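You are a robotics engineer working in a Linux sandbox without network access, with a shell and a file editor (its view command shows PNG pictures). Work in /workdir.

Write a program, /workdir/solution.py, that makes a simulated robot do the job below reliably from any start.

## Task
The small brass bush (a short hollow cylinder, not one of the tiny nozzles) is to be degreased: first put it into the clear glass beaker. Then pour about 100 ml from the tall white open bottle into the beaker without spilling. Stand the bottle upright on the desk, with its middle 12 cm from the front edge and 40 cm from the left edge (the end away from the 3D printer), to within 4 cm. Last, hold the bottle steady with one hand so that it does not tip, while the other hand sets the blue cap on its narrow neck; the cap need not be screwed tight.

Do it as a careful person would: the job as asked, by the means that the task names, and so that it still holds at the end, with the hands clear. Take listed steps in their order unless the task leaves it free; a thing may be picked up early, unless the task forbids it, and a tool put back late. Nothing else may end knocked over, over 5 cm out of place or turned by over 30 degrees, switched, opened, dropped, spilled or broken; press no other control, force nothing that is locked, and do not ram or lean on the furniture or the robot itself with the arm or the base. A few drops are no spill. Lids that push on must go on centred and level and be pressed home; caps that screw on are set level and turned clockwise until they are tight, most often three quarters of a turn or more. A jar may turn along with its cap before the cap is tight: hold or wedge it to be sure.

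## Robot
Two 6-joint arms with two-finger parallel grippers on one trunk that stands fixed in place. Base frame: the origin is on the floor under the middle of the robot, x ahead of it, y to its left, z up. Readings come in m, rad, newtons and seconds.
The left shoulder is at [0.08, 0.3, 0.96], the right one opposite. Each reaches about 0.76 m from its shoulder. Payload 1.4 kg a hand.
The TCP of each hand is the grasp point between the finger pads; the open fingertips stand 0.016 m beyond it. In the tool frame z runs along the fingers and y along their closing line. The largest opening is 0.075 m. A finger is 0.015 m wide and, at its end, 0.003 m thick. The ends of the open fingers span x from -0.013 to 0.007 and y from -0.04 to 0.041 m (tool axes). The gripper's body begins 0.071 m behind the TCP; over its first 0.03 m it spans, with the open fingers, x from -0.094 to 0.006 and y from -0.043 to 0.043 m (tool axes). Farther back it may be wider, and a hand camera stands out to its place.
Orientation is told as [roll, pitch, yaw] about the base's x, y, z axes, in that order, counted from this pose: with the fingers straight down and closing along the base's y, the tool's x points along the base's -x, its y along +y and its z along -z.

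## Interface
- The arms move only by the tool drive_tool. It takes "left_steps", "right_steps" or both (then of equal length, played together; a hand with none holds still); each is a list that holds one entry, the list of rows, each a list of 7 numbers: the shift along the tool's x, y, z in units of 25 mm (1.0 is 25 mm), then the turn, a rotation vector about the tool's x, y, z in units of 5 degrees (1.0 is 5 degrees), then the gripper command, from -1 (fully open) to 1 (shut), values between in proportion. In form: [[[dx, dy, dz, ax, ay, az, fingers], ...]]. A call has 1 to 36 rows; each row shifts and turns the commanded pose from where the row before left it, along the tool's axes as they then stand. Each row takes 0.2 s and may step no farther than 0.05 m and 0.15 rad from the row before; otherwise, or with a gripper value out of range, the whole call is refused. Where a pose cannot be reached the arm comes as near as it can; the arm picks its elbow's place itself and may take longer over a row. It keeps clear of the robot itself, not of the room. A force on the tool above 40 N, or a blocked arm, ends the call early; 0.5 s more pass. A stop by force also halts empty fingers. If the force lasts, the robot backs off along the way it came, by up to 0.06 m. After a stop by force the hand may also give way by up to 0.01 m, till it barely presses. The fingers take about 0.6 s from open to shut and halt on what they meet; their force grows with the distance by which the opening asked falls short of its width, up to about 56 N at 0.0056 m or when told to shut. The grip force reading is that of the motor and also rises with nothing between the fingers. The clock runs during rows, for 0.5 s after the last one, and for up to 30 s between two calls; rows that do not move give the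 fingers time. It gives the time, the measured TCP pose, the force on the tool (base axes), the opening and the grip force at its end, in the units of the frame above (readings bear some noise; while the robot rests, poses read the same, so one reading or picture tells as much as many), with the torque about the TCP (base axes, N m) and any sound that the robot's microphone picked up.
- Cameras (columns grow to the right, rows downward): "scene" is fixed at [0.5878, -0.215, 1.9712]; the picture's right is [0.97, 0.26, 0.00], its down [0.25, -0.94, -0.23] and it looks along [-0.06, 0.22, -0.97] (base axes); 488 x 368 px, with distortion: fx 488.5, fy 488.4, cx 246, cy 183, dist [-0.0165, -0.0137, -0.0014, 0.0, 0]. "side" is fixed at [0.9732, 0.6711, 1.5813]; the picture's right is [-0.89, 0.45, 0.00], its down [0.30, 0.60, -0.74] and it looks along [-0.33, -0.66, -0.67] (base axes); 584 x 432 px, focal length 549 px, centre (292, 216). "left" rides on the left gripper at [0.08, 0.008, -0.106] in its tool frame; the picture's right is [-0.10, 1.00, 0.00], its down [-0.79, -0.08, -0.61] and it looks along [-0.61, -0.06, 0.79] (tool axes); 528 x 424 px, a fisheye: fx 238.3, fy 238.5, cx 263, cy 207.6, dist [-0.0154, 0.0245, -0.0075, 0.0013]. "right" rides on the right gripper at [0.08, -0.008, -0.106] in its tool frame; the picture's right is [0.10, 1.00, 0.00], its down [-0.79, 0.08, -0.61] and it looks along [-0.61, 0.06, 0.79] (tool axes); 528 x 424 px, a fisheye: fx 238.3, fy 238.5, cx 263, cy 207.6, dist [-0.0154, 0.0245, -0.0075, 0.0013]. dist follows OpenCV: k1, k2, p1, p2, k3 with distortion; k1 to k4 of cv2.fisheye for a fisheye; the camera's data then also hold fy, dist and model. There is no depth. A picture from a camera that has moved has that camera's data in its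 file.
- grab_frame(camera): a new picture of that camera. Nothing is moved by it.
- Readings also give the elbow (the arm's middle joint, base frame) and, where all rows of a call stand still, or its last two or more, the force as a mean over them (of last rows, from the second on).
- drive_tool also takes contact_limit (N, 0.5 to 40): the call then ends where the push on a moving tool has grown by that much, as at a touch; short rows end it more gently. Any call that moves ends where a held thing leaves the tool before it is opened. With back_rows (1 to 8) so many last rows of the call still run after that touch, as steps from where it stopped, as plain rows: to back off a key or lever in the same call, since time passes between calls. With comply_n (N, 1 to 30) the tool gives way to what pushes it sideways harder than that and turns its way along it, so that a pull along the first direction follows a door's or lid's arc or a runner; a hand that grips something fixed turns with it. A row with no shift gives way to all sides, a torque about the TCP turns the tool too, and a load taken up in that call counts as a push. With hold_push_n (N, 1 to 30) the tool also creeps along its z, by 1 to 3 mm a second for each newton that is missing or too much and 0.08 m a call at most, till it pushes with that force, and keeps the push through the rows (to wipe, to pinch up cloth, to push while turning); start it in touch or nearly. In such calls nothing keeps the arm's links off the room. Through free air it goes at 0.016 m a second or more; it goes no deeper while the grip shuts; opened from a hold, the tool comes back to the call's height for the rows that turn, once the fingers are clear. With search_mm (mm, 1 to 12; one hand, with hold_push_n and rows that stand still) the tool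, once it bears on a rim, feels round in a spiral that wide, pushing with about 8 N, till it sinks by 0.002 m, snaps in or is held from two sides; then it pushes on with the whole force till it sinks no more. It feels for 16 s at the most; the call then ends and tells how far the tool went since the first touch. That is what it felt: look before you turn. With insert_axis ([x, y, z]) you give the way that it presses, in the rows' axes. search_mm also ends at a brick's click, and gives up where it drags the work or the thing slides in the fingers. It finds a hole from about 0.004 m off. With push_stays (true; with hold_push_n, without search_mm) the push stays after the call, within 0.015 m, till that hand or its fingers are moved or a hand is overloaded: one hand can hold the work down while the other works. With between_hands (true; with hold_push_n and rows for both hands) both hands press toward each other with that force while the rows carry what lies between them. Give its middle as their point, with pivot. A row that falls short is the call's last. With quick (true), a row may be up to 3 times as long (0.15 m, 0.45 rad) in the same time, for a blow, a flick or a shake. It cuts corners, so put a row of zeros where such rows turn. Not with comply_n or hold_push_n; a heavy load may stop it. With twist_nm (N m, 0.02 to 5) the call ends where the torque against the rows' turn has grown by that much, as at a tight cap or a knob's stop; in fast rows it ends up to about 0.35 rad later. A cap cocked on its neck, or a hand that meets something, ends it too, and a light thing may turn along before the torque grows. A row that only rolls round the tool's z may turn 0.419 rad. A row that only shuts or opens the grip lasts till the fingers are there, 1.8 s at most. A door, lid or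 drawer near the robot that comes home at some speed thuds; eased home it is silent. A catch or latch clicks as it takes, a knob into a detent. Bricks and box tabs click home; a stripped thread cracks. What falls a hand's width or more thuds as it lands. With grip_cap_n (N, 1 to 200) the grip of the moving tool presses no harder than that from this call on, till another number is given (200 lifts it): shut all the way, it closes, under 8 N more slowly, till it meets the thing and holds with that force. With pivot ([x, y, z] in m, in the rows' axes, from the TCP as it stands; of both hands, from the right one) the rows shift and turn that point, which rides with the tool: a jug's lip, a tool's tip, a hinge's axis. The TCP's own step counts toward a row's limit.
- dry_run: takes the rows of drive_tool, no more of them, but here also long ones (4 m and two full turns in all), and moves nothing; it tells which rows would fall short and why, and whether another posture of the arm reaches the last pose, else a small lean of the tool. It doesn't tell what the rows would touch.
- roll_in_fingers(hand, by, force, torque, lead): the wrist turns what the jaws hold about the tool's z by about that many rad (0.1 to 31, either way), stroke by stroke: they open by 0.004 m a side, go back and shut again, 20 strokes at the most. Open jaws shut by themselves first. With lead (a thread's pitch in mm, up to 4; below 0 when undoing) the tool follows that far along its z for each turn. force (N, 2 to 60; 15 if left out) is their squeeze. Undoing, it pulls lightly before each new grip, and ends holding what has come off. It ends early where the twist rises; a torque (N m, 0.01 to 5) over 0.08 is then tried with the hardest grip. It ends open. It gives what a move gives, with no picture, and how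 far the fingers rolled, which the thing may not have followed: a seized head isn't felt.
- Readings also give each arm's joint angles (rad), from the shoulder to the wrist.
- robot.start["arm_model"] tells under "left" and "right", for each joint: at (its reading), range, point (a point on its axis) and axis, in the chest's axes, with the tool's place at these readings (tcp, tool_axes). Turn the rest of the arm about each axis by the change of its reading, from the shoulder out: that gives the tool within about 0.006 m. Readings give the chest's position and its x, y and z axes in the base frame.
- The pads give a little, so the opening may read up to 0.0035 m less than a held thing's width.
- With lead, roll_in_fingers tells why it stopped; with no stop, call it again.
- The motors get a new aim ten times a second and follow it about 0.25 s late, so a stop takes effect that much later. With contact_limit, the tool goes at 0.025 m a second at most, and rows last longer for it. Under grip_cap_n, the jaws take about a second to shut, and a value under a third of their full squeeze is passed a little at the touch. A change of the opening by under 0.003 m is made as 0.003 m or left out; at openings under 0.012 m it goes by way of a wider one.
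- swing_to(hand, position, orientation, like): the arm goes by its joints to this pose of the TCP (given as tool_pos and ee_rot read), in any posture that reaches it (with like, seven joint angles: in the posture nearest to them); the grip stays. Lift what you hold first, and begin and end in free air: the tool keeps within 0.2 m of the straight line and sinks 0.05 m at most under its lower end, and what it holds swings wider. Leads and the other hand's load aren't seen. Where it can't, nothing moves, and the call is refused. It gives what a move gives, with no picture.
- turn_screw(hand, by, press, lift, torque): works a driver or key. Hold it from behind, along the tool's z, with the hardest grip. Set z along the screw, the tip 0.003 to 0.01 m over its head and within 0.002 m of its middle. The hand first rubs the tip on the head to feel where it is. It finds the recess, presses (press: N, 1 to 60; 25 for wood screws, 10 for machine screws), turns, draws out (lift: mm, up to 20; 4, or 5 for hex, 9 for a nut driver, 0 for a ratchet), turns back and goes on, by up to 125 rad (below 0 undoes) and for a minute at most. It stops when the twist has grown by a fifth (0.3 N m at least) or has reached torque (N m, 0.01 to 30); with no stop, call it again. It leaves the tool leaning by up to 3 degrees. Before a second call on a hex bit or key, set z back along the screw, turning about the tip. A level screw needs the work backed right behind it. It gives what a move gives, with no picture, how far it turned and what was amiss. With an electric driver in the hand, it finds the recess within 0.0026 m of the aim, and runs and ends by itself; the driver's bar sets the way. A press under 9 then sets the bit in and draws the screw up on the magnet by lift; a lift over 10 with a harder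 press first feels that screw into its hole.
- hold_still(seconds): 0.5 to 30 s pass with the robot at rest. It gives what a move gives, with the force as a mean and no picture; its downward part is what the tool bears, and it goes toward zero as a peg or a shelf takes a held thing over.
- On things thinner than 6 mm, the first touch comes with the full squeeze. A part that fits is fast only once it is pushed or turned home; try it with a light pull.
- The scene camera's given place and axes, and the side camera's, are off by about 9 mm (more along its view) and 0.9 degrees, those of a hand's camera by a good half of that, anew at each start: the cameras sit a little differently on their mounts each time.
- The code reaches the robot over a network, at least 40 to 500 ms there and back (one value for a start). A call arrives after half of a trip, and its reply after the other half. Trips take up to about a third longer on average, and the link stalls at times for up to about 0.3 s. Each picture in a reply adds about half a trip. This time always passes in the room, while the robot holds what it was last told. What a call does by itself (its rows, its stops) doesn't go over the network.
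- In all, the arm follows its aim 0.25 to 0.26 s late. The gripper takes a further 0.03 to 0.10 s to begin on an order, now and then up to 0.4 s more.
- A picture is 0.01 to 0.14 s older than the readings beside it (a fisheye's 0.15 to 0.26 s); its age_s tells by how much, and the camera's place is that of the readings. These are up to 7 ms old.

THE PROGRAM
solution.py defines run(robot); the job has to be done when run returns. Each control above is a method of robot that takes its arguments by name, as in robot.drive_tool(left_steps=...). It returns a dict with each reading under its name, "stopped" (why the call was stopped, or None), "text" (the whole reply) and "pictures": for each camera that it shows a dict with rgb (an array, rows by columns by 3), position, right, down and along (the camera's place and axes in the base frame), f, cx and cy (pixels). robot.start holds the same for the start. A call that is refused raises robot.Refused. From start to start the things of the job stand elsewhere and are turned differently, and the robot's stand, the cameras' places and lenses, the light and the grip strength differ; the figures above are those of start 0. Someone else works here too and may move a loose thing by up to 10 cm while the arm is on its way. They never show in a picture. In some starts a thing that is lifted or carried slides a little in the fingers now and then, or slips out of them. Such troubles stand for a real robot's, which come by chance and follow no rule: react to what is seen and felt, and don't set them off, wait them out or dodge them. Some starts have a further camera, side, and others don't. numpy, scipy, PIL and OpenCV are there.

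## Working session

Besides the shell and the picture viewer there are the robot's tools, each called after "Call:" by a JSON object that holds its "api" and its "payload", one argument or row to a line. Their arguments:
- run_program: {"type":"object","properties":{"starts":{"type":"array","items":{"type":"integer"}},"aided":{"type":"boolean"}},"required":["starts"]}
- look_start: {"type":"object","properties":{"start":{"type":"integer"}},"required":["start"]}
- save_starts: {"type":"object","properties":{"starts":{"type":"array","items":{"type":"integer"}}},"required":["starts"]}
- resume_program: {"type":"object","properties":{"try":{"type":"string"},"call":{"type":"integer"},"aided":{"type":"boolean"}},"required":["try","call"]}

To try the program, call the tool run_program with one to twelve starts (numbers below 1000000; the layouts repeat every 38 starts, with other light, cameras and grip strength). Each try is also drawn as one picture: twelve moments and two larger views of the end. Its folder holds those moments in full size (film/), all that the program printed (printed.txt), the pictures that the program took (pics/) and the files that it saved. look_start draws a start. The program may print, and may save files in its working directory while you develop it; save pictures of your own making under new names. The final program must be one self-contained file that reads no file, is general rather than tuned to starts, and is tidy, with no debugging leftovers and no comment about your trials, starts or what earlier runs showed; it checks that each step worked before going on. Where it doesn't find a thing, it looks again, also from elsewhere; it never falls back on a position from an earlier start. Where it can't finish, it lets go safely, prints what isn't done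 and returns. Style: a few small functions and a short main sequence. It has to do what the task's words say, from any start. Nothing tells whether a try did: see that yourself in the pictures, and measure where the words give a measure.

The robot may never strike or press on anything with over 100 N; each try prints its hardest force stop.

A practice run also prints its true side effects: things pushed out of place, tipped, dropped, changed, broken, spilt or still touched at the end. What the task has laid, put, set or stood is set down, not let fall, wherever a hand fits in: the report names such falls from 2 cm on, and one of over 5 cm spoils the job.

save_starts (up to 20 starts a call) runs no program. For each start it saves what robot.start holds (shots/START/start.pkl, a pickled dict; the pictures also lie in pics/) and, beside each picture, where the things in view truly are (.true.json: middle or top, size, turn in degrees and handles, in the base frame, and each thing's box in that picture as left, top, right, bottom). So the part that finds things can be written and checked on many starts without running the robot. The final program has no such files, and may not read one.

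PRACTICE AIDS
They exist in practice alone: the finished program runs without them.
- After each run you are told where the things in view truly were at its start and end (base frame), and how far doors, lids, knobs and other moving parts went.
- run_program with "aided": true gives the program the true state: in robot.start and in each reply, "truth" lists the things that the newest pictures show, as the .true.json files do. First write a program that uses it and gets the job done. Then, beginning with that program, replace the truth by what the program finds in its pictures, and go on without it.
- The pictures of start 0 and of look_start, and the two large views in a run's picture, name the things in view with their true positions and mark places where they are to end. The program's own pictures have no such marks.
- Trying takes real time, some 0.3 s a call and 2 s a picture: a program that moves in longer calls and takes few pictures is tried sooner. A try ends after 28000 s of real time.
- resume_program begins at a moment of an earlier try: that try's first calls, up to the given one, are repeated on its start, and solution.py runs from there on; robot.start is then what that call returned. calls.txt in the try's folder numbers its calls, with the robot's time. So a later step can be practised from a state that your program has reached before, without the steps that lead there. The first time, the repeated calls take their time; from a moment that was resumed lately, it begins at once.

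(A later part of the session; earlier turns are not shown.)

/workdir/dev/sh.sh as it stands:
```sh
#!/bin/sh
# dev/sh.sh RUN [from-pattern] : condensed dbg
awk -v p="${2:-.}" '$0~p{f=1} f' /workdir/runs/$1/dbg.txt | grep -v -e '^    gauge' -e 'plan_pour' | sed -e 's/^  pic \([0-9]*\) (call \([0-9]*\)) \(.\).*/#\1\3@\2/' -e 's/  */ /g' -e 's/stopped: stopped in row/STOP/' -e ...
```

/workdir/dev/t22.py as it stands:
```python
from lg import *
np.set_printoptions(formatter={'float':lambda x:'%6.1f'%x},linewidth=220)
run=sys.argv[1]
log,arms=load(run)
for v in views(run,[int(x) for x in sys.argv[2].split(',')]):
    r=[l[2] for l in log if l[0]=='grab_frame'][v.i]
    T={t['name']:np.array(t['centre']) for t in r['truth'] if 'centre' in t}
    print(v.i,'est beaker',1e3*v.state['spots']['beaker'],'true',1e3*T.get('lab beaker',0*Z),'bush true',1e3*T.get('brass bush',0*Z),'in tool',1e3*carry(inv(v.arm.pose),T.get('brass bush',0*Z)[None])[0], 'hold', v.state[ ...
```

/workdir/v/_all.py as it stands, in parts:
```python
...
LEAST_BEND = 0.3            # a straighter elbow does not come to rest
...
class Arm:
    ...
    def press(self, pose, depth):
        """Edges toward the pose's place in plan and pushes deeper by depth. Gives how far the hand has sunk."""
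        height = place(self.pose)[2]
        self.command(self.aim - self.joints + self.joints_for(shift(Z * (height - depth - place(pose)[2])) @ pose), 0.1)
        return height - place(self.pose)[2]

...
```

Call:
{"api": "run_program", "payload": {
  "starts": [68,47,73,48,63,92,40,45],
  "aided": true
}}

```text
start 68: the program ran to its end; ended at 603 s after 369 calls; force stops 0; side effects: none; picture: runs/018_start68/film.png
truly, at the start (base frame, m): brass bush middle [0.753, 0.109, 0.758], turned -8.0 degrees; lab beaker middle [0.771, 0.014, 0.797], turned 57.0 degrees; alcohol bottle middle [0.451, -0.053, 0.827], turned -155.0 degrees; black desk top top [0.7, -0.03, 0.75], turned -90.0 degrees; alcohol bottle cap middle [0.593, 0.03, 0.758], turned -90.0 degrees; sticky note middle [0.462, -0.234, 0.754], its own corners [[0.421, -0.2, 0.753], [0.427, -0.275, 0.753], [0.502, -0.269, 0.754], [0.496, -0.194, 0.754]], 100% lying open; sticky note pad middle [0.461, -0.235, 0.751], turned -85.0 degrees; pennant key tag middle [0.558, 0.258, 0.753], turned -137.0 degrees; spray cap middle [0.456, -0.478, 0.764], turned -90.0 degrees; spray button middle [0.628, -0.34, 0.858], slid to -0.0 (shut 0.0, open 0.004); spray bottle middle [0.628, -0.34, 0.798], turned -142.0 degrees; rubber grommet middle [0.53, 0.473, 0.753], turned 0.0 degrees; pencil middle [0.627, -0.274, 0.754], turned -108.0 degrees; printed test tower middle [0.686, -0.288, 0.871], turned -82.0 degrees; pennant key tag middle [0.65, 0.237, 0.753], turned -142.0 degrees; head end stop middle [0.655, -0.481, 0.942], slid to -0.0 (shut 0.0, open 0.002)
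truly, at the end (base frame, m): brass bush middle [0.758, 0.003, 0.762], turned -171.0 degrees; lab beaker middle [0.772, 0.013, 0.797], turned 57.0 degrees; alcohol bottle middle [0.533, -0.061, 0.827], turned -69.0 degrees; black desk top top [0.7, -0.03, 0.75], turned -90.0 degrees; alcohol bottle cap middle [0.533, -0.061, 0.903], turned -30.0 degrees; sticky note middle [0.462, -0.234, 0.754], its own corners [[0.421, -0.2, 0.753], [0.427, -0.275, 0.753], [0.502, -0.269, 0.754], [0.496, -0.194, 0.754]], 100% lying open; sticky note pad middle [0.461, -0.235, 0.751], turned -85.0 degrees; spray cap middle [0.456, -0.478, 0.764], turned -90.0 degrees; spray button middle [0.628, -0.34, 0.858], slid to -0.0 (shut 0.0, open 0.004); rubber grommet middle [0.53, 0.473, 0.753], turned 0.0 degrees; pennant key tag middle [0.558, 0.258, 0.753], turned -137.0 degrees; print head lead middle [0.666, -0.459, 1.046]; head end stop middle [0.655, -0.481, 0.942], slid to -0.0 (shut 0.0, open 0.002); spray bottle middle [0.628, -0.34, 0.798], turned -142.0 degrees; print head middle [0.638, -0.528, 0.925], slid to 0.0 (shut 0.0, open 0.17)
truly, parts that move: spray button slides from 0 (shut) to 4 (open) mm: -0 at the start, -0 to -0 on the way, -0 at the end; head end stop slides from 0 (shut) to 2 (open) mm: -0 at the start, -0 to -0 on the way, -0 at the end; print head slides from 0 (shut) to 170 (open) mm: 0 at the start, 0 to 0 on the way, 0 at the end; gantry end stop slides from 0 (shut) to 2 (open) mm: -0 at the start, -0 to -0 on the way, -0 at the end; taped box flap turns from 0 (shut) to 255 (open) degrees: 238 at the start, 238 to 238 on the way, 238 at the end; right box flap turns from 0 (shut) to 255 (open) degrees: 246 at the start, 246 to 246 on the way, 246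 at the end; printer power switch turns from -12 (shut) to 12 (open) degrees: -12 at the start, -12 to -12 on the way, -12 at the end
Poured about 111 ml.
Setback: the bottle is not held.
Setback: the cap is not seen on the bottle.
Stopped: the cap is out of reach. Not done: set the cap on the bottle.

start 47: the program ran to its end; ended at 450 s after 244 calls; force stops 0; side effects: none; picture: runs/018_start47/film.png
truly, at the start (base frame, m): brass bush middle [0.711, 0.064, 0.758], turned 97.0 degrees; lab beaker middle [0.569, 0.089, 0.797], turned 125.0 degrees; alcohol bottle middle [0.541, -0.195, 0.827], turned 69.0 degrees; black desk top top [0.75, -0.08, 0.75], turned -90.0 degrees; alcohol bottle cap middle [0.578, -0.02, 0.758], turned -90.0 degrees; sticky note middle [0.512, -0.284, 0.754], its own corners [[0.471, -0.25, 0.753], [0.477, -0.325, 0.753], [0.552, -0.319, 0.754], [0.546, -0.244, 0.754]], 100% lying open; sticky note pad middle [0.511, -0.285, 0.751], turned -85.0 degrees; rubber grommet middle [0.58, 0.423, 0.753], turned 0.0 degrees; pennant key tag middle [0.608, 0.208, 0.753], turned -137.0 degrees; spray cap middle [0.506, -0.528, 0.764], turned -90.0 degrees; spray button middle [0.678, -0.39, 0.858], slid to -0.0 (shut 0.0, open 0.004); spray bottle middle [0.678, -0.39, 0.798], turned -142.0 degrees; pencil middle [0.677, -0.324, 0.754], turned -108.0 degrees; printed test tower middle [0.736, -0.338, 0.871], turned -82.0 degrees; pennant key tag middle [0.7, 0.187, 0.753], turned -142.0 degrees; nozzle packet middle [0.718, -0.152, 0.757], turned -140.0 degrees
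truly, at the end (base frame, m): brass bush middle [0.717, 0.029, 0.758], turned 53.0 degrees; lab beaker middle [0.566, 0.09, 0.797], turned 128.0 degrees; alcohol bottle middle [0.541, -0.195, 0.827], turned 69.0 degrees; black desk top top [0.75, -0.08, 0.75], turned -90.0 degrees; alcohol bottle cap middle [0.578, -0.02, 0.758], turned -90.0 degrees; sticky note middle [0.512, -0.284, 0.754], its own corners [[0.471, -0.25, 0.753], [0.477, -0.325, 0.753], [0.552, -0.319, 0.754], [0.546, -0.244, 0.754]], 100% lying open; sticky note pad middle [0.511, -0.285, 0.751], turned -85.0 degrees; spray cap middle [0.506, -0.528, 0.764], turned -90.0 degrees; rubber grommet middle [0.58, 0.423, 0.753], turned 0.0 degrees; spray button middle [0.678, -0.39, 0.858], slid to -0.0 (shut 0.0, open 0.004); pennant key tag middle [0.608, 0.208, 0.753], turned -137.0 degrees
truly, parts that move: spray button slides from 0 (shut) to 4 (open) mm: -0 at the start, -0 to -0 on the way, -0 at the end; print head slides from 0 (shut) to 170 (open) mm: 0 at the start, 0 to 0 on the way, 0 at the end; gantry end stop slides from 0 (shut) to 2 (open) mm: -0 at the start, -0 to -0 on the way, -0 at the end; right box flap turns from 0 (shut) to 255 (open) degrees: 246 at the start, 246 to 246 on the way, 246 at the end
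Setback: the brass bush does not stay in the fingers.
Setback: the brass bush does not stay in the fingers.
Setback: the brass bush does not stay in the fingers.
Setback: the brass bush does not stay in the fingers.
Setback: the brass bush does not stay in the fingers.
Setback: the brass bush is not where it was.
Setback: the brass bush does not stay in the fingers.
Setback: the brass bush does not stay in the fingers.
Stopped: the brass bush does not stay in the fingers. Not done: put the bush into the beaker; pour 100 ml into the beaker; stand the bottle at its place; set the cap on the bottle.

start 73: the program ran to its end; ended at 123 s after 68 calls; force stops 0; side effects: none; picture: runs/018_start73/film.png
truly, at the start (base frame, m): brass bush middle [0.702, 0.038, 0.758], turned -79.0 degrees; lab beaker middle [0.629, 0.12, 0.797], turned 12.0 degrees; alcohol bottle middle [0.352, 0.068, 0.827], turned 147.0 degrees; black desk top top [0.6, 0.02, 0.75], turned -90.0 degrees; alcohol bottle cap middle [0.45, 0.08, 0.758], turned -90.0 degrees; spray button middle [0.528, -0.29, 0.858], slid to -0.0 (shut 0.0, open 0.004); pennant key tag middle [0.458, 0.308, 0.753], turned -137.0 degrees; spray bottle middle [0.528, -0.29, 0.798], turned -142.0 degrees; spray cap middle [0.356, -0.428, 0.764], turned -90.0 degrees; sticky note middle [0.362, -0.184, 0.754], its own corners [[0.321, -0.15, 0.753], [0.327, -0.225, 0.753], [0.402, -0.219, 0.754], [0.396, -0.144, 0.754]], 100% lying open; sticky note pad middle [0.361, -0.185, 0.751], turned -85.0 degrees; printed test tower middle [0.586, -0.238, 0.871], turned -82.0 degrees; pencil middle [0.527, -0.224, 0.754], turned -108.0 degrees; pennant key tag middle [0.55, 0.287, 0.753], turned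 -142.0 degrees; head end stop middle [0.555, -0.431, 0.942], slid to -0.0 (shut 0.0, open 0.002); gantry end stop middle [0.613, -0.374, 0.886], slid to -0.0 (shut 0.0, open 0.002)
truly, at the end (base frame, m): brass bush middle [0.782, 0.041, 0.758], turned -80.0 degrees; lab beaker middle [0.629, 0.12, 0.797], turned 12.0 degrees; alcohol bottle middle [0.352, 0.068, 0.827], turned 147.0 degrees; black desk top top [0.6, 0.02, 0.75], turned -90.0 degrees; alcohol bottle cap middle [0.45, 0.08, 0.758], turned -90.0 degrees; spray cap middle [0.356, -0.428, 0.764], turned -90.0 degrees; print head lead middle [0.566, -0.409, 1.046]; spray button middle [0.528, -0.29, 0.858], slid to -0.0 (shut 0.0, open 0.004); print head middle [0.538, -0.478, 0.925], slid to 0.0 (shut 0.0, open 0.17); sticky note middle [0.362, -0.184, 0.754], its own corners [[0.321, -0.15, 0.753], [0.327, -0.225, 0.753], [0.402, -0.219, 0.754], [0.396, -0.144, 0.754]], 100% lying open; sticky note pad middle [0.361, -0.185, 0.751], turned -85.0 degrees; pennant key tag middle [0.458, 0.308, 0.753], turned -137.0 degrees; spray bottle middle [0.528, -0.29, 0.798], turned -142.0 degrees; printed test tower middle [0.586, -0.238, 0.871], turned -82.0 degrees; rubber grommet middle [0.43, 0.523, 0.753], turned 0.0 degrees; gantry end stop middle [0.613, -0.374, 0.886], slid to -0.0 (shut 0.0, open 0.002)
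truly, parts that move: spray button slides from 0 (shut) to 4 (open) mm: -0 at the start, -0 to -0 on the way, -0 at the end; head end stop slides from 0 (shut) to 2 (open) mm: -0 at the start, -0 to -0 on the way, -0 at the end; gantry end stop slides from 0 (shut) to 2 (open) mm: -0 at the start, -0 to -0 on the way, -0 at the end; print head slides from 0 (shut) to 170 (open) mm: 0 at the start, 0 to 0 on the way, 0 at the end; printer gantry slides from 0 (shut) to 200 (open) mm: -0 at the start, -0 to -0 on the way, -0 at the end
Setback: the brass bush is not reached.
Setback: the brass bush is not where it was.
Stopped: the bush is out of reach. Not done: put the bush into the beaker; pour 100 ml into the beaker; stand the bottle at its place; set the cap on the bottle.

start 48: the program ran to its end; ended at 438 s after 315 calls; force stops 0; side effects: none; picture: runs/018_start48/film.png
truly, at the start (base frame, m): brass bush middle [0.66, 0.036, 0.758], turned 175.0 degrees; lab beaker middle [0.592, 0.095, 0.797], turned -5.0 degrees; alcohol bottle middle [0.475, -0.171, 0.827], turned 165.0 degrees; black desk top top [0.7, -0.08, 0.75], turned -90.0 degrees; alcohol bottle cap middle [0.47, 0.02, 0.758], turned -90.0 degrees; sticky note middle [0.462, -0.284, 0.754], its own corners [[0.421, -0.25, 0.753], [0.427, -0.325, 0.753], [0.502, -0.319, 0.754], [0.496, -0.244, 0.754]], 100% lying open; sticky note pad middle [0.461, -0.285, 0.751], turned -85.0 degrees; rubber grommet middle [0.53, 0.423, 0.753], turned 0.0 degrees; pennant key tag middle [0.558, 0.208, 0.753], turned -137.0 degrees; spray button middle [0.628, -0.39, 0.858], slid to -0.0 (shut 0.0, open 0.004); spray cap middle [0.456, -0.528, 0.764], turned -90.0 degrees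; spray bottle middle [0.628, -0.39, 0.798], turned -142.0 degrees; pencil middle [0.627, -0.324, 0.754], turned -108.0 degrees; printed test tower middle [0.686, -0.338, 0.871], turned -82.0 degrees; pennant key tag middle [0.65, 0.187, 0.753], turned -142.0 degrees; nozzle packet middle [0.668, -0.152, 0.757], turned -140.0 degrees
truly, at the end (base frame, m): brass bush middle [0.597, 0.096, 0.762], turned -173.0 degrees; lab beaker middle [0.592, 0.095, 0.797], turned -5.0 degrees; alcohol bottle middle [0.52, -0.103, 0.827], turned 175.0 degrees; black desk top top [0.7, -0.08, 0.75], turned -90.0 degrees; alcohol bottle cap middle [0.52, -0.103, 0.903], turned -37.0 degrees; sticky note middle [0.462, -0.284, 0.754], its own corners [[0.421, -0.25, 0.753], [0.427, -0.325, 0.753], [0.502, -0.319, 0.754], [0.496, -0.244, 0.754]], 100% lying open; sticky note pad middle [0.461, -0.285, 0.751], turned -85.0 degrees; spray cap middle [0.456, -0.528, 0.764], turned -90.0 degrees; rubber grommet middle [0.53, 0.423, 0.753], turned 0.0 degrees; spray button middle [0.628, -0.39, 0.858], slid to -0.0 (shut 0.0, open 0.004); pennant key tag middle [0.558, 0.208, 0.753], turned -137.0 degrees; spray bottle middle [0.628, -0.39, 0.798], turned -142.0 degrees; print head lead middle [0.666, -0.509, 1.046]
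truly, parts that move: spray button slides from 0 (shut) to 4 (open) mm: -0 at the start, -0 to -0 on the way, -0 at the end; head end stop slides from 0 (shut) to 2 (open) mm: -0 at the start, -0 to -0 on the way, -0 at the end; gantry end stop slides from 0 (shut) to 2 (open) mm: -0 at the start, -0 to -0 on the way, -0 at the end; print head slides from 0 (shut) to 170 (open) mm: 0 at the start, 0 to 0 on the way, 0 at the end; right box flap turns from 0 (shut) to 255 (open) degrees: 246 at the start, 246 to 246 on the way, 246 at the end; taped box flap turns from 0 (shut) to 255 (open) degrees: 238 at the start, 238 to 238 on the way, 238 at the end
Poured about 100 ml.
The job is done.

start 63: the program ran to its end; ended at 463 s after 286 calls; force stops 0; side effects: none; picture: runs/018_start63/film.png
truly, at the start (base frame, m): brass bush middle [0.77, 0.174, 0.758], turned 84.0 degrees; lab beaker middle [0.678, 0.072, 0.797], turned -10.0 degrees; alcohol bottle middle [0.527, -0.076, 0.827], turned -9.0 degrees; black desk top top [0.75, -0.03, 0.75], turned -90.0 degrees; alcohol bottle cap middle [0.52, 0.077, 0.758], turned -90.0 degrees; sticky note middle [0.512, -0.234, 0.754], its own corners [[0.471, -0.2, 0.753], [0.477, -0.275, 0.753], [0.552, -0.269, 0.754], [0.546, -0.194, 0.754]], 100% lying open; sticky note pad middle [0.511, -0.235, 0.751], turned -85.0 degrees; spray cap middle [0.506, -0.478, 0.764], turned -90.0 degrees; pennant key tag middle [0.608, 0.258, 0.753], turned -137.0 degrees; rubber grommet middle [0.58, 0.473, 0.753], turned 0.0 degrees; spray button middle [0.678, -0.34, 0.858], slid to -0.0 (shut 0.0, open 0.004); spray bottle middle [0.678, -0.34, 0.798], turned -142.0 degrees; pencil middle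 [0.677, -0.274, 0.754], turned -108.0 degrees; pennant key tag middle [0.7, 0.237, 0.753], turned -142.0 degrees; printed test tower middle [0.736, -0.288, 0.871], turned -82.0 degrees; print head middle [0.688, -0.528, 0.925], slid to 0.0 (shut 0.0, open 0.17)
truly, at the end (base frame, m): brass bush middle [0.682, 0.073, 0.762], turned 103.0 degrees; lab beaker middle [0.678, 0.072, 0.797], turned -10.0 degrees; alcohol bottle middle [0.564, -0.052, 0.827], turned -10.0 degrees; black desk top top [0.75, -0.03, 0.75], turned -90.0 degrees; alcohol bottle cap middle [0.564, -0.052, 0.903], turned -54.0 degrees; sticky note middle [0.512, -0.234, 0.754], its own corners [[0.471, -0.2, 0.753], [0.477, -0.275, 0.753], [0.552, -0.269, 0.754], [0.546, -0.194, 0.754]], 100% lying open; sticky note pad middle [0.511, -0.235, 0.751], turned -85.0 degrees; spray cap middle [0.506, -0.478, 0.764], turned -90.0 degrees; rubber grommet middle [0.58, 0.473, 0.753], turned 0.0 degrees; spray button middle [0.678, -0.34, 0.858], slid to -0.0 (shut 0.0, open 0.004); pennant key tag middle [0.608, 0.258, 0.753], turned -137.0 degrees
truly, parts that move: spray button slides from 0 (shut) to 4 (open) mm: -0 at the start, -0 to -0 on the way, -0 at the end; print head slides from 0 (shut) to 170 (open) mm: 0 at the start, 0 to 0 on the way, 0 at the end; gantry end stop slides from 0 (shut) to 2 (open) mm: -0 at the start, -0 to -0 on the way, -0 at the end; right box flap turns from 0 (shut) to 255 (open) degrees: 246 at the start, 246 to 246 on the way, 246 at the end; taped box flap turns from 0 (shut) to 255 (open) degrees: 238 at the start, 238 to 238 on the way, 238 at the end
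Poured about 99 ml.
The job is done.

start 92: the program ran to its end; ended at 496 s after 342 calls; force stops 0; side effects: none; picture: runs/018_start92/film.png
truly, at the start (base frame, m): brass bush middle [0.717, -0.032, 0.758], turned -112.0 degrees; lab beaker middle [0.691, 0.161, 0.797], turned -3.0 degrees; alcohol bottle middle [0.396, -0.151, 0.827], turned 19.0 degrees; black desk top top [0.65, -0.08, 0.75], turned -90.0 degrees; alcohol bottle cap middle [0.553, -0.02, 0.758], turned -90.0 degrees; sticky note middle [0.412, -0.284, 0.754], its own corners [[0.371, -0.25, 0.753], [0.377, -0.325, 0.753], [0.452, -0.319, 0.754], [0.446, -0.244, 0.754]], 100% lying open; sticky note pad middle [0.411, -0.285, 0.751], turned -85.0 degrees; pennant key tag middle [0.508, 0.208, 0.753], turned -137.0 degrees; rubber grommet middle [0.48, 0.423, 0.753], turned 0.0 degrees; spray button middle [0.578, -0.39, 0.858], slid to -0.0 (shut 0.0, open 0.004); spray bottle middle [0.578, -0.39, 0.798], turned -142.0 degrees; pencil middle [0.577, -0.324, 0.754], turned -108.0 degrees; printed test tower middle [0.636, -0.338, 0.871], turned -82.0 degrees; spray cap middle [0.406, -0.528, 0.764], turned -90.0 degrees; pennant key tag middle [0.6, 0.187, 0.753], turned -142.0 degrees; nozzle packet middle [0.618, -0.152, 0.757], turned -140.0 degrees
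truly, at the end (base frame, m): brass bush middle [0.7, 0.16, 0.762], turned -69.0 degrees; lab beaker middle [0.691, 0.161, 0.797], turned -3.0 degrees; alcohol bottle middle [0.469, -0.111, 0.827], turned 32.0 degrees; black desk top top [0.65, -0.08, 0.75], turned -90.0 degrees; alcohol bottle cap middle [0.469, -0.111, 0.903], turned -35.0 degrees; sticky note middle [0.412, -0.284, 0.754], its own corners [[0.371, -0.25, 0.753], [0.377, -0.325, 0.753], [0.452, -0.319, 0.754], [0.446, -0.244, 0.754]], 100% lying open; sticky note pad middle [0.411, -0.285, 0.751], turned -85.0 degrees; spray cap middle [0.406, -0.528, 0.764], turned -90.0 degrees; spray button middle [0.578, -0.39, 0.858], slid to -0.0 (shut 0.0, open 0.004); rubber grommet middle [0.48, 0.423, 0.753], turned 0.0 degrees; pennant key tag middle [0.508, 0.208, 0.753], turned -137.0 degrees; print head lead middle [0.616, -0.509, 1.046]; spray bottle middle [0.578, -0.39, 0.798], turned -142.0 degrees; printed test tower middle [0.636, -0.338, 0.871], turned -82.0 degrees; pencil middle [0.577, -0.324, 0.754], turned -108.0 degrees; print head middle [0.588, -0.578, 0.925], slid to 0.0 (shut 0.0, open 0.17)
truly, parts that move: spray button slides from 0 (shut) to 4 (open) mm: -0 at the start, -0 to -0 on the way, -0 at the end; head end stop slides from 0 (shut) to 2 (open) mm: -0 at the start, -0 to -0 on the way, -0 at the end; gantry end stop slides from 0 (shut) to 2 (open) mm: -0 at the start, -0 to -0 on the way, -0 at the end; print head slides from 0 (shut) to 170 (open) mm: 0 at the start, 0 to 0 on the way, 0 at the end; taped box flap turns from 0 (shut) to 255 (open) degrees: 238 at the start, 238 to 238 on the way, 238 at the end; right box flap turns from 0 (shut) to 255 (open) degrees: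 246 at the start, 246 to 246 on the way, 246 at the end
Poured about 100 ml.
The job is done.

start 40: the program ran to its end; ended at 423 s after 294 calls; force stops 0; side effects: none; picture: runs/018_start40/film.png
truly, at the start (base frame, m): brass bush middle [0.701, 0.031, 0.758], turned 16.0 degrees; lab beaker middle [0.435, 0.0, 0.797], turned -8.0 degrees; alcohol bottle middle [0.318, -0.111, 0.827], turned -48.0 degrees; black desk top top [0.55, -0.13, 0.75], turned -90.0 degrees; alcohol bottle cap middle [0.403, -0.07, 0.758], turned -90.0 degrees; rubber grommet middle [0.38, 0.373, 0.753], turned 0.0 degrees; sticky note middle [0.312, -0.334, 0.754], its own corners [[0.271, -0.3, 0.753], [0.277, -0.375, 0.753], [0.352, -0.369, 0.754], [0.346, -0.294, 0.754]], 100% lying open; spray button middle [0.478, -0.44, 0.858], slid to -0.0 (shut 0.0, open 0.004); sticky note pad middle [0.311, -0.335, 0.751], turned -85.0 degrees; printed test tower middle [0.536, -0.388, 0.871], turned -82.0 degrees; pencil middle [0.477, -0.374, 0.754], turned -108.0 degrees; spray bottle middle [0.478, -0.44, 0.798], turned -142.0 degrees; pennant key tag middle [0.408, 0.158, 0.753], turned -137.0 degrees; nozzle packet middle [0.518, -0.202, 0.757], turned -140.0 degrees; pennant key tag middle [0.5, 0.137, 0.753], turned -142.0 degrees; right box flap middle [0.598, 0.423, 0.862], turned to 246.0 degrees (shut 0.0, open 255.0)
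truly, at the end (base frame, m): brass bush middle [0.435, -0.002, 0.762], turned 21.0 degrees; lab beaker middle [0.435, 0.0, 0.797], turned -8.0 degrees; alcohol bottle middle [0.378, -0.147, 0.827], turned -82.0 degrees; black desk top top [0.55, -0.13, 0.75], turned -90.0 degrees; alcohol bottle cap middle [0.378, -0.147, 0.903], turned 118.0 degrees; sticky note middle [0.312, -0.334, 0.754], its own corners [[0.271, -0.3, 0.753], [0.277, -0.375, 0.753], [0.352, -0.369, 0.754], [0.346, -0.294, 0.754]], 100% lying open; sticky note pad middle [0.311, -0.335, 0.751], turned -85.0 degrees; spray button middle [0.478, -0.44, 0.858], slid to -0.0 (shut 0.0, open 0.004); rubber grommet middle [0.38, 0.373, 0.753], turned 0.0 degrees; printed test tower middle [0.536, -0.388, 0.871], turned -82.0 degrees; spray bottle middle [0.478, -0.44, 0.798], turned -142.0 degrees; taped box flap middle [0.423, 0.587, 0.878], turned to 238.0 degrees (shut 0.0, open 255.0); print head lead middle [0.516, -0.559, 1.046]; pencil middle [0.477, -0.374, 0.754], turned -108.0 degrees; pennant key tag middle [0.408, 0.158, 0.753], turned -137.0 degrees; spray cap middle [0.306, -0.578, 0.764], turned -90.0 degrees
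truly, parts that move: spray button slides from 0 (shut) to 4 (open) mm: -0 at the start, -0 to -0 on the way, -0 at the end; right box flap turns from 0 (shut) to 255 (open) degrees: 246 at the start, 246 to 246 on the way, 246 at the end; gantry end stop slides from 0 (shut) to 2 (open) mm: -0 at the start, -0 to -0 on the way, -0 at the end; head end stop slides from 0 (shut) to 2 (open) mm: -0 at the start, -0 to -0 on the way, -0 at the end; taped box flap turns from 0 (shut) to 255 (open) degrees: 238 at the start, 238 to 238 on the way, 238 at the end; printer power switch turns from -12 (shut) to 12 (open) degrees: -12 at the start, -12 to -12 on the way, -12 at the end
Poured about 93 ml.
The job is done.

start 45: the program ran to its end; ended at 1368 s after 1064 calls; force stops 1, the hardest at 40 N; side effects: none; picture: runs/018_start45/film.png
truly, at the start (base frame, m): brass bush middle [0.662, 0.034, 0.758], turned -127.0 degrees; lab beaker middle [0.475, -0.042, 0.797], turned 63.0 degrees; alcohol bottle middle [0.334, -0.117, 0.827], turned -98.0 degrees; black desk top top [0.55, -0.13, 0.75], turned -90.0 degrees; alcohol bottle cap middle [0.32, -0.035, 0.758], turned -90.0 degrees; rubber grommet middle [0.38, 0.373, 0.753], turned 0.0 degrees; sticky note middle [0.312, -0.334, 0.754], its own corners [[0.271, -0.3, 0.753], [0.277, -0.375, 0.753], [0.352, -0.369, 0.754], [0.346, -0.294, 0.754]], 100% lying open; sticky note pad middle [0.311, -0.335, 0.751], turned -85.0 degrees; spray button middle [0.478, -0.44, 0.858], slid to -0.0 (shut 0.0, open 0.004); printed test tower middle [0.536, -0.388, 0.871], turned -82.0 degrees; pencil middle [0.477, -0.374, 0.754], turned -108.0 degrees; spray bottle middle [0.478, -0.44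, 0.798], turned -142.0 degrees; pennant key tag middle [0.408, 0.158, 0.753], turned -137.0 degrees; nozzle packet middle [0.518, -0.202, 0.757], turned -140.0 degrees; pennant key tag middle [0.5, 0.137, 0.753], turned -142.0 degrees; right box flap middle [0.598, 0.423, 0.862], turned to 246.0 degrees (shut 0.0, open 255.0)
truly, at the end (base frame, m): brass bush middle [0.464, -0.032, 0.762], turned -123.0 degrees; lab beaker middle [0.475, -0.042, 0.797], turned 63.0 degrees; alcohol bottle middle [0.364, -0.152, 0.827], turned -145.0 degrees; black desk top top [0.55, -0.13, 0.75], turned -90.0 degrees; alcohol bottle cap middle [0.364, -0.152, 0.903], turned -137.0 degrees; sticky note middle [0.312, -0.334, 0.754], its own corners [[0.271, -0.3, 0.753], [0.277, -0.375, 0.753], [0.352, -0.369, 0.754], [0.346, -0.294, 0.754]], 100% lying open; spray button middle [0.478, -0.44, 0.858], slid to -0.0 (shut 0.0, open 0.004); rubber grommet middle [0.38, 0.373, 0.753], turned 0.0 degrees; printed test tower middle [0.536, -0.388, 0.871], turned -82.0 degrees; spray bottle middle [0.478, -0.44, 0.798], turned -142.0 degrees; taped box flap middle [0.423, 0.587, 0.878], turned to 238.0 degrees (shut 0.0, open 255.0); print head lead middle [0.516, -0.559, 1.046]; pencil middle [0.477, -0.374, 0.754], turned -108.0 degrees; pennant key tag middle [0.408, 0.158, 0.753], turned -137.0 degrees; spray cap middle [0.306, -0.578, 0.764], turned -90.0 degrees; brass nozzle middle [0.516, -0.222, 0.757], turned -115.0 degrees
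truly, parts that move: spray button slides from 0 (shut) to 4 (open) mm: -0 at the start, -0 to -0 on the way, -0 at the end; right box flap turns from 0 (shut) to 255 (open) degrees: 246 at the start, 246 to 246 on the way, 246 at the end; gantry end stop slides from 0 (shut) to 2 (open) mm: -0 at the start, -0 to -0 on the way, -0 at the end; taped box flap turns from 0 (shut) to 255 (open) degrees: 238 at the start, 238 to 238 on the way, 238 at the end; print head slides from 0 (shut) to 170 (open) mm: 0 at the start, 0 to 0 on the way, 0 at the end
Poured about 106 ml.
  [call 195 drive_tool stopped: stopped in row 1 (left hand): the force on the tool passed its limit at 40 N (the readings are from after the stop); the commanded pose is now the measured one]
Setback: the cap does not sink over the neck.
Setback: the cap does not sink over the neck.
Setback: the cap does not sink over the neck.
The job is done.
```

```bash
cd /workdir
sh dev/sh.sh 018_start47 | grep -v plan_drop | head -48 | cut -c1-150; sh dev/sh.sh 018_start73 | grep -v plan_drop | cut -c1-150
```

```text
#0l@5 #1l@8 #2l@11 #3l@15 #4l@18 #5r@22 #6r@25 #7r@28 #8r@32 #9r@35 bottle 0.91 cap 1.0 brass bush 0.73 beaker 0.91 [0.448 0.299 0.75] [3, 3]
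 plan_bush 0.71 left 0.03 yaw,tilt,roll [-50 60 30] z 0.0233 elbow [57 44 33]
#10l@42  watch brass bush 1.0 0.75 [-2.1 -1.5 -0.1]
 find beaker 0.18 0.66 [-0.02 -0.045 0]
#11l@44  glance brass bush 1.0 0.81 [0.3 -0.9 -0.3] elbow 57.0
 at [0.7 0.4 -0.8]
#12l@50  glance brass bush 1.0 0.65 [2.5 -1.7 -1.5] elbow 46.0
 at [1 -0.3 0.2]
 land [0.9 -0.5 -1.2] elbow 35.0
 land [1.3 -0.3 -2.4]
 landed [1.3 -0.3 -2.4]
 grasped 0.0
SETBACK the brass bush does not stay in the fingers
 plan_bush 0.55 left 0.03 yaw,tilt,roll [-50 60 30] z 0.0233 elbow [58 47 37]
 TRUE MOVE brass bush [2 -13 0] [0.713 0.051 0.758] 0
#13l@66  watch brass bush 1.0 0.61 [3.3 -15.3 -0.6]
 find beaker 0.19 0.54 [-0.027 -0.08 0]
#14l@68  glance brass bush 1.0 0.65 [3.6 -14.9 -1.3] elbow 57.0
 at [1.1 0.4 -0.1]
#15l@74  glance brass bush 1.0 0.7 [6.3 -4.6 -5.2] elbow 47.0
 at [-2.7 0.9 -7.7]
 land [3.4 -1.6 0.8] elbow 30.0
 land [1.6 -0.8 -0.9]
 landed [1.6 -0.8 -0.9]
 grasped 0.0
SETBACK the brass bush does not stay in the fingers
 plan_bush 0.45 left 0.03 yaw,tilt,roll [-50 60 30] z 0.0233 elbow [39 39 38]
#16l@91  watch brass bush 1.0 0.71 [7 -16.3 -1.3]
#17l@98  glance brass bush 1.0 0.73 [5.6 -10.9 -1.6] elbow 36.0
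 at [1 0.1 0.8]
#18l@104  glance brass bush 1.0 0.55 [7.3 -8.4 -4.4] elbow 30.0
 at [-7.4 1.5 -1.5]
 land [-6.2 1.4 -6.1] elbow 28.0
 land [-3.4 -0.6 -3.2]
 landed [-3.4 -0.6 -3.2]
 grasped 0.0003
SETBACK the brass bush does not stay in the fingers
 plan_bush 0.58 left 0.03 yaw,tilt,roll [-50 60 30] z 0.0233 elbow [59 46 35]
#19l@122  watch brass bush 1.0 0.69 [1.4 -16.3 -1.5]
 find beaker 0.28 0.65 [-0.019 -0.041 0]
#20l@125  glance brass bush 1.0 0.73 [0.7 -13.8 -2.1] elbow 60.0
 at [-0.3 0.1 -1.3]
#21l@132  glance brass bush 1.0 0.69 [5.3 -5.5 -5] elbow 47.0
 at [-0.1 -0.1 -0.4]
 land [1 0.3 -4] elbow 30.0
 land [1.6 -0.5 -4.4]
 landed [1.6 -0.5 -4.4]
 grasped 0.0006
#0l@5 #1l@8 #2l@11 #3l@15 #4l@18 #5r@22 #6r@25 #7r@28 #8r@32 #9r@35 bottle 0.76 cap 0.99 brass bush 0.87 beaker 0.86 [0.297 0.4 0.75] [3, 3]
 plan_bush 0.4 right 0.03 yaw,tilt,roll [18 56 30] z 0.0237 elbow [63 53 46]
#10r@44  watch brass bush 1.0 0.77 [-4.8 -0.2 -0.9]
#11r@47  glance brass bush 1.0 0.83 [-2.3 1.2 0.2] elbow 63.0
 at [-0.8 -0.6 0.2]
 TRUE MOVE brass bush [80 3 0] [0.782 0.041 0.758] 0
#12r@53  glance brass bush 0.4 0.29 None elbow 54.0
SETBACK the brass bush is not reached
 plan_bush 0.41 right 0.03 yaw,tilt,roll [18 56 30] z 0.0237 elbow [63 53 46]
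#13r@64  find brass bush 0.01 1.0 [0.071 0.002 0]
 watch brass bush 1.0 0.64 [77.5 2.6 0.1]
 MOVED brass bush [0.078 0.003 0]
SETBACK the brass bush is not where it was
TROUBLE the bush is out of reach
```

```bash
cd /workdir && python3 dev/lg.py 018_start47 calls 50 62 | cut -c1-150; python3 dev/t22.py 018_start47 10,11,12,15,21 | sed 's/est beaker.*bush true/bush/'; python3 dev/lg.py 018_start47 pics 3,4,12,21 1.45
```

```text
51 l t97.1 n5 d [  7.6  -2.6   9.5] p [697.9  71.4 784.4] q [-15  78  42   9  31  56] f [-6  2  2] w30.6 
52 l t99.4 n7 d [  7.6  -1.5  10.1] p [709.1  67.6 782.9] q [-15  84  31  14  31  57] f [ 0 -1  2] w30.6 
53 l t101.2 n5 d [ -8.3   8.2  -4.5] p [704.7  67.9 776.8] q [-15  83  35  11  31  56] f [-14   3   1] w30.6 
54 l t102.3 n1 d [ 11.2  -5.4   2.6] p [706.5  70.3 775.7] q [-15  83  35  11  31  56] f [-13   4   4] w30.6 
55 l t103.3 n1 d [  0.9  -3.1   1.7] p [705.7  68.7 772.5] q [-15  84  34  11  31  56] f [-7  2  2] w30.6 
56 l t105.2 n5 d [  2.5  -2.1   2.8] p [705.6  68.6 771.1] q [-15  84  35  11  31  57] f [0 1 2] w30.6 
57 l t106.4 n2 d [  2.9  -2.4   1.3] p [706.0  68.8 769.9] q [-15  84  34  11  31  56] f [-5  2  3] w30.6 
58 l t109.7 n5 d [  0.0   0.0  -0.0] p [706.1  68.8 767.1] q [-15  84  35  10  31  57] f [-4  1  3] w0.0 
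59 l t111.1 n2 d [  0.0   0.0  -0.0] p [709.5  70.1 769.8] q [-15  84  34   9  31  57] f [-3  1  1] w29.9 
60 l t114.8 n14 d [-59.0  20.5 -62.8] p [676.4  78.7 831.1] q [-15  65  58   6  31  56] f [ 9 -2 -3] w30.0 
61 l t117.8 n11 d [-88.5  58.6 -66.8] p [675.6  77.4 948.5] q [-15  61  37  33  31  56] f [-3  0 -3] w30.0 
62 l t122.3 n18 d [359.5 -78.6 -320.9] p [270.8 328.9 1031.6] q [  6  -9 101  81   3  13] f [ 4 -1  4] w30.0 
10 bush [ 711.0   64.0  758.0] in tool [  54.0  -10.5   68.7] hold False
11 bush [ 711.0   64.0  758.0] in tool [  53.5  -11.0   67.8] hold False
12 bush [ 711.0   64.0  758.0] in tool [  24.4   -5.8   33.8] hold False
15 bush [ 713.0   51.0  758.0] in tool [  22.4   -7.8   41.5] hold [   5.0   -0.4   12.4]
21 bush [ 713.0   46.0  758.0] in tool [  19.9   -1.5   45.0] hold [   2.4    4.5   14.9]
```

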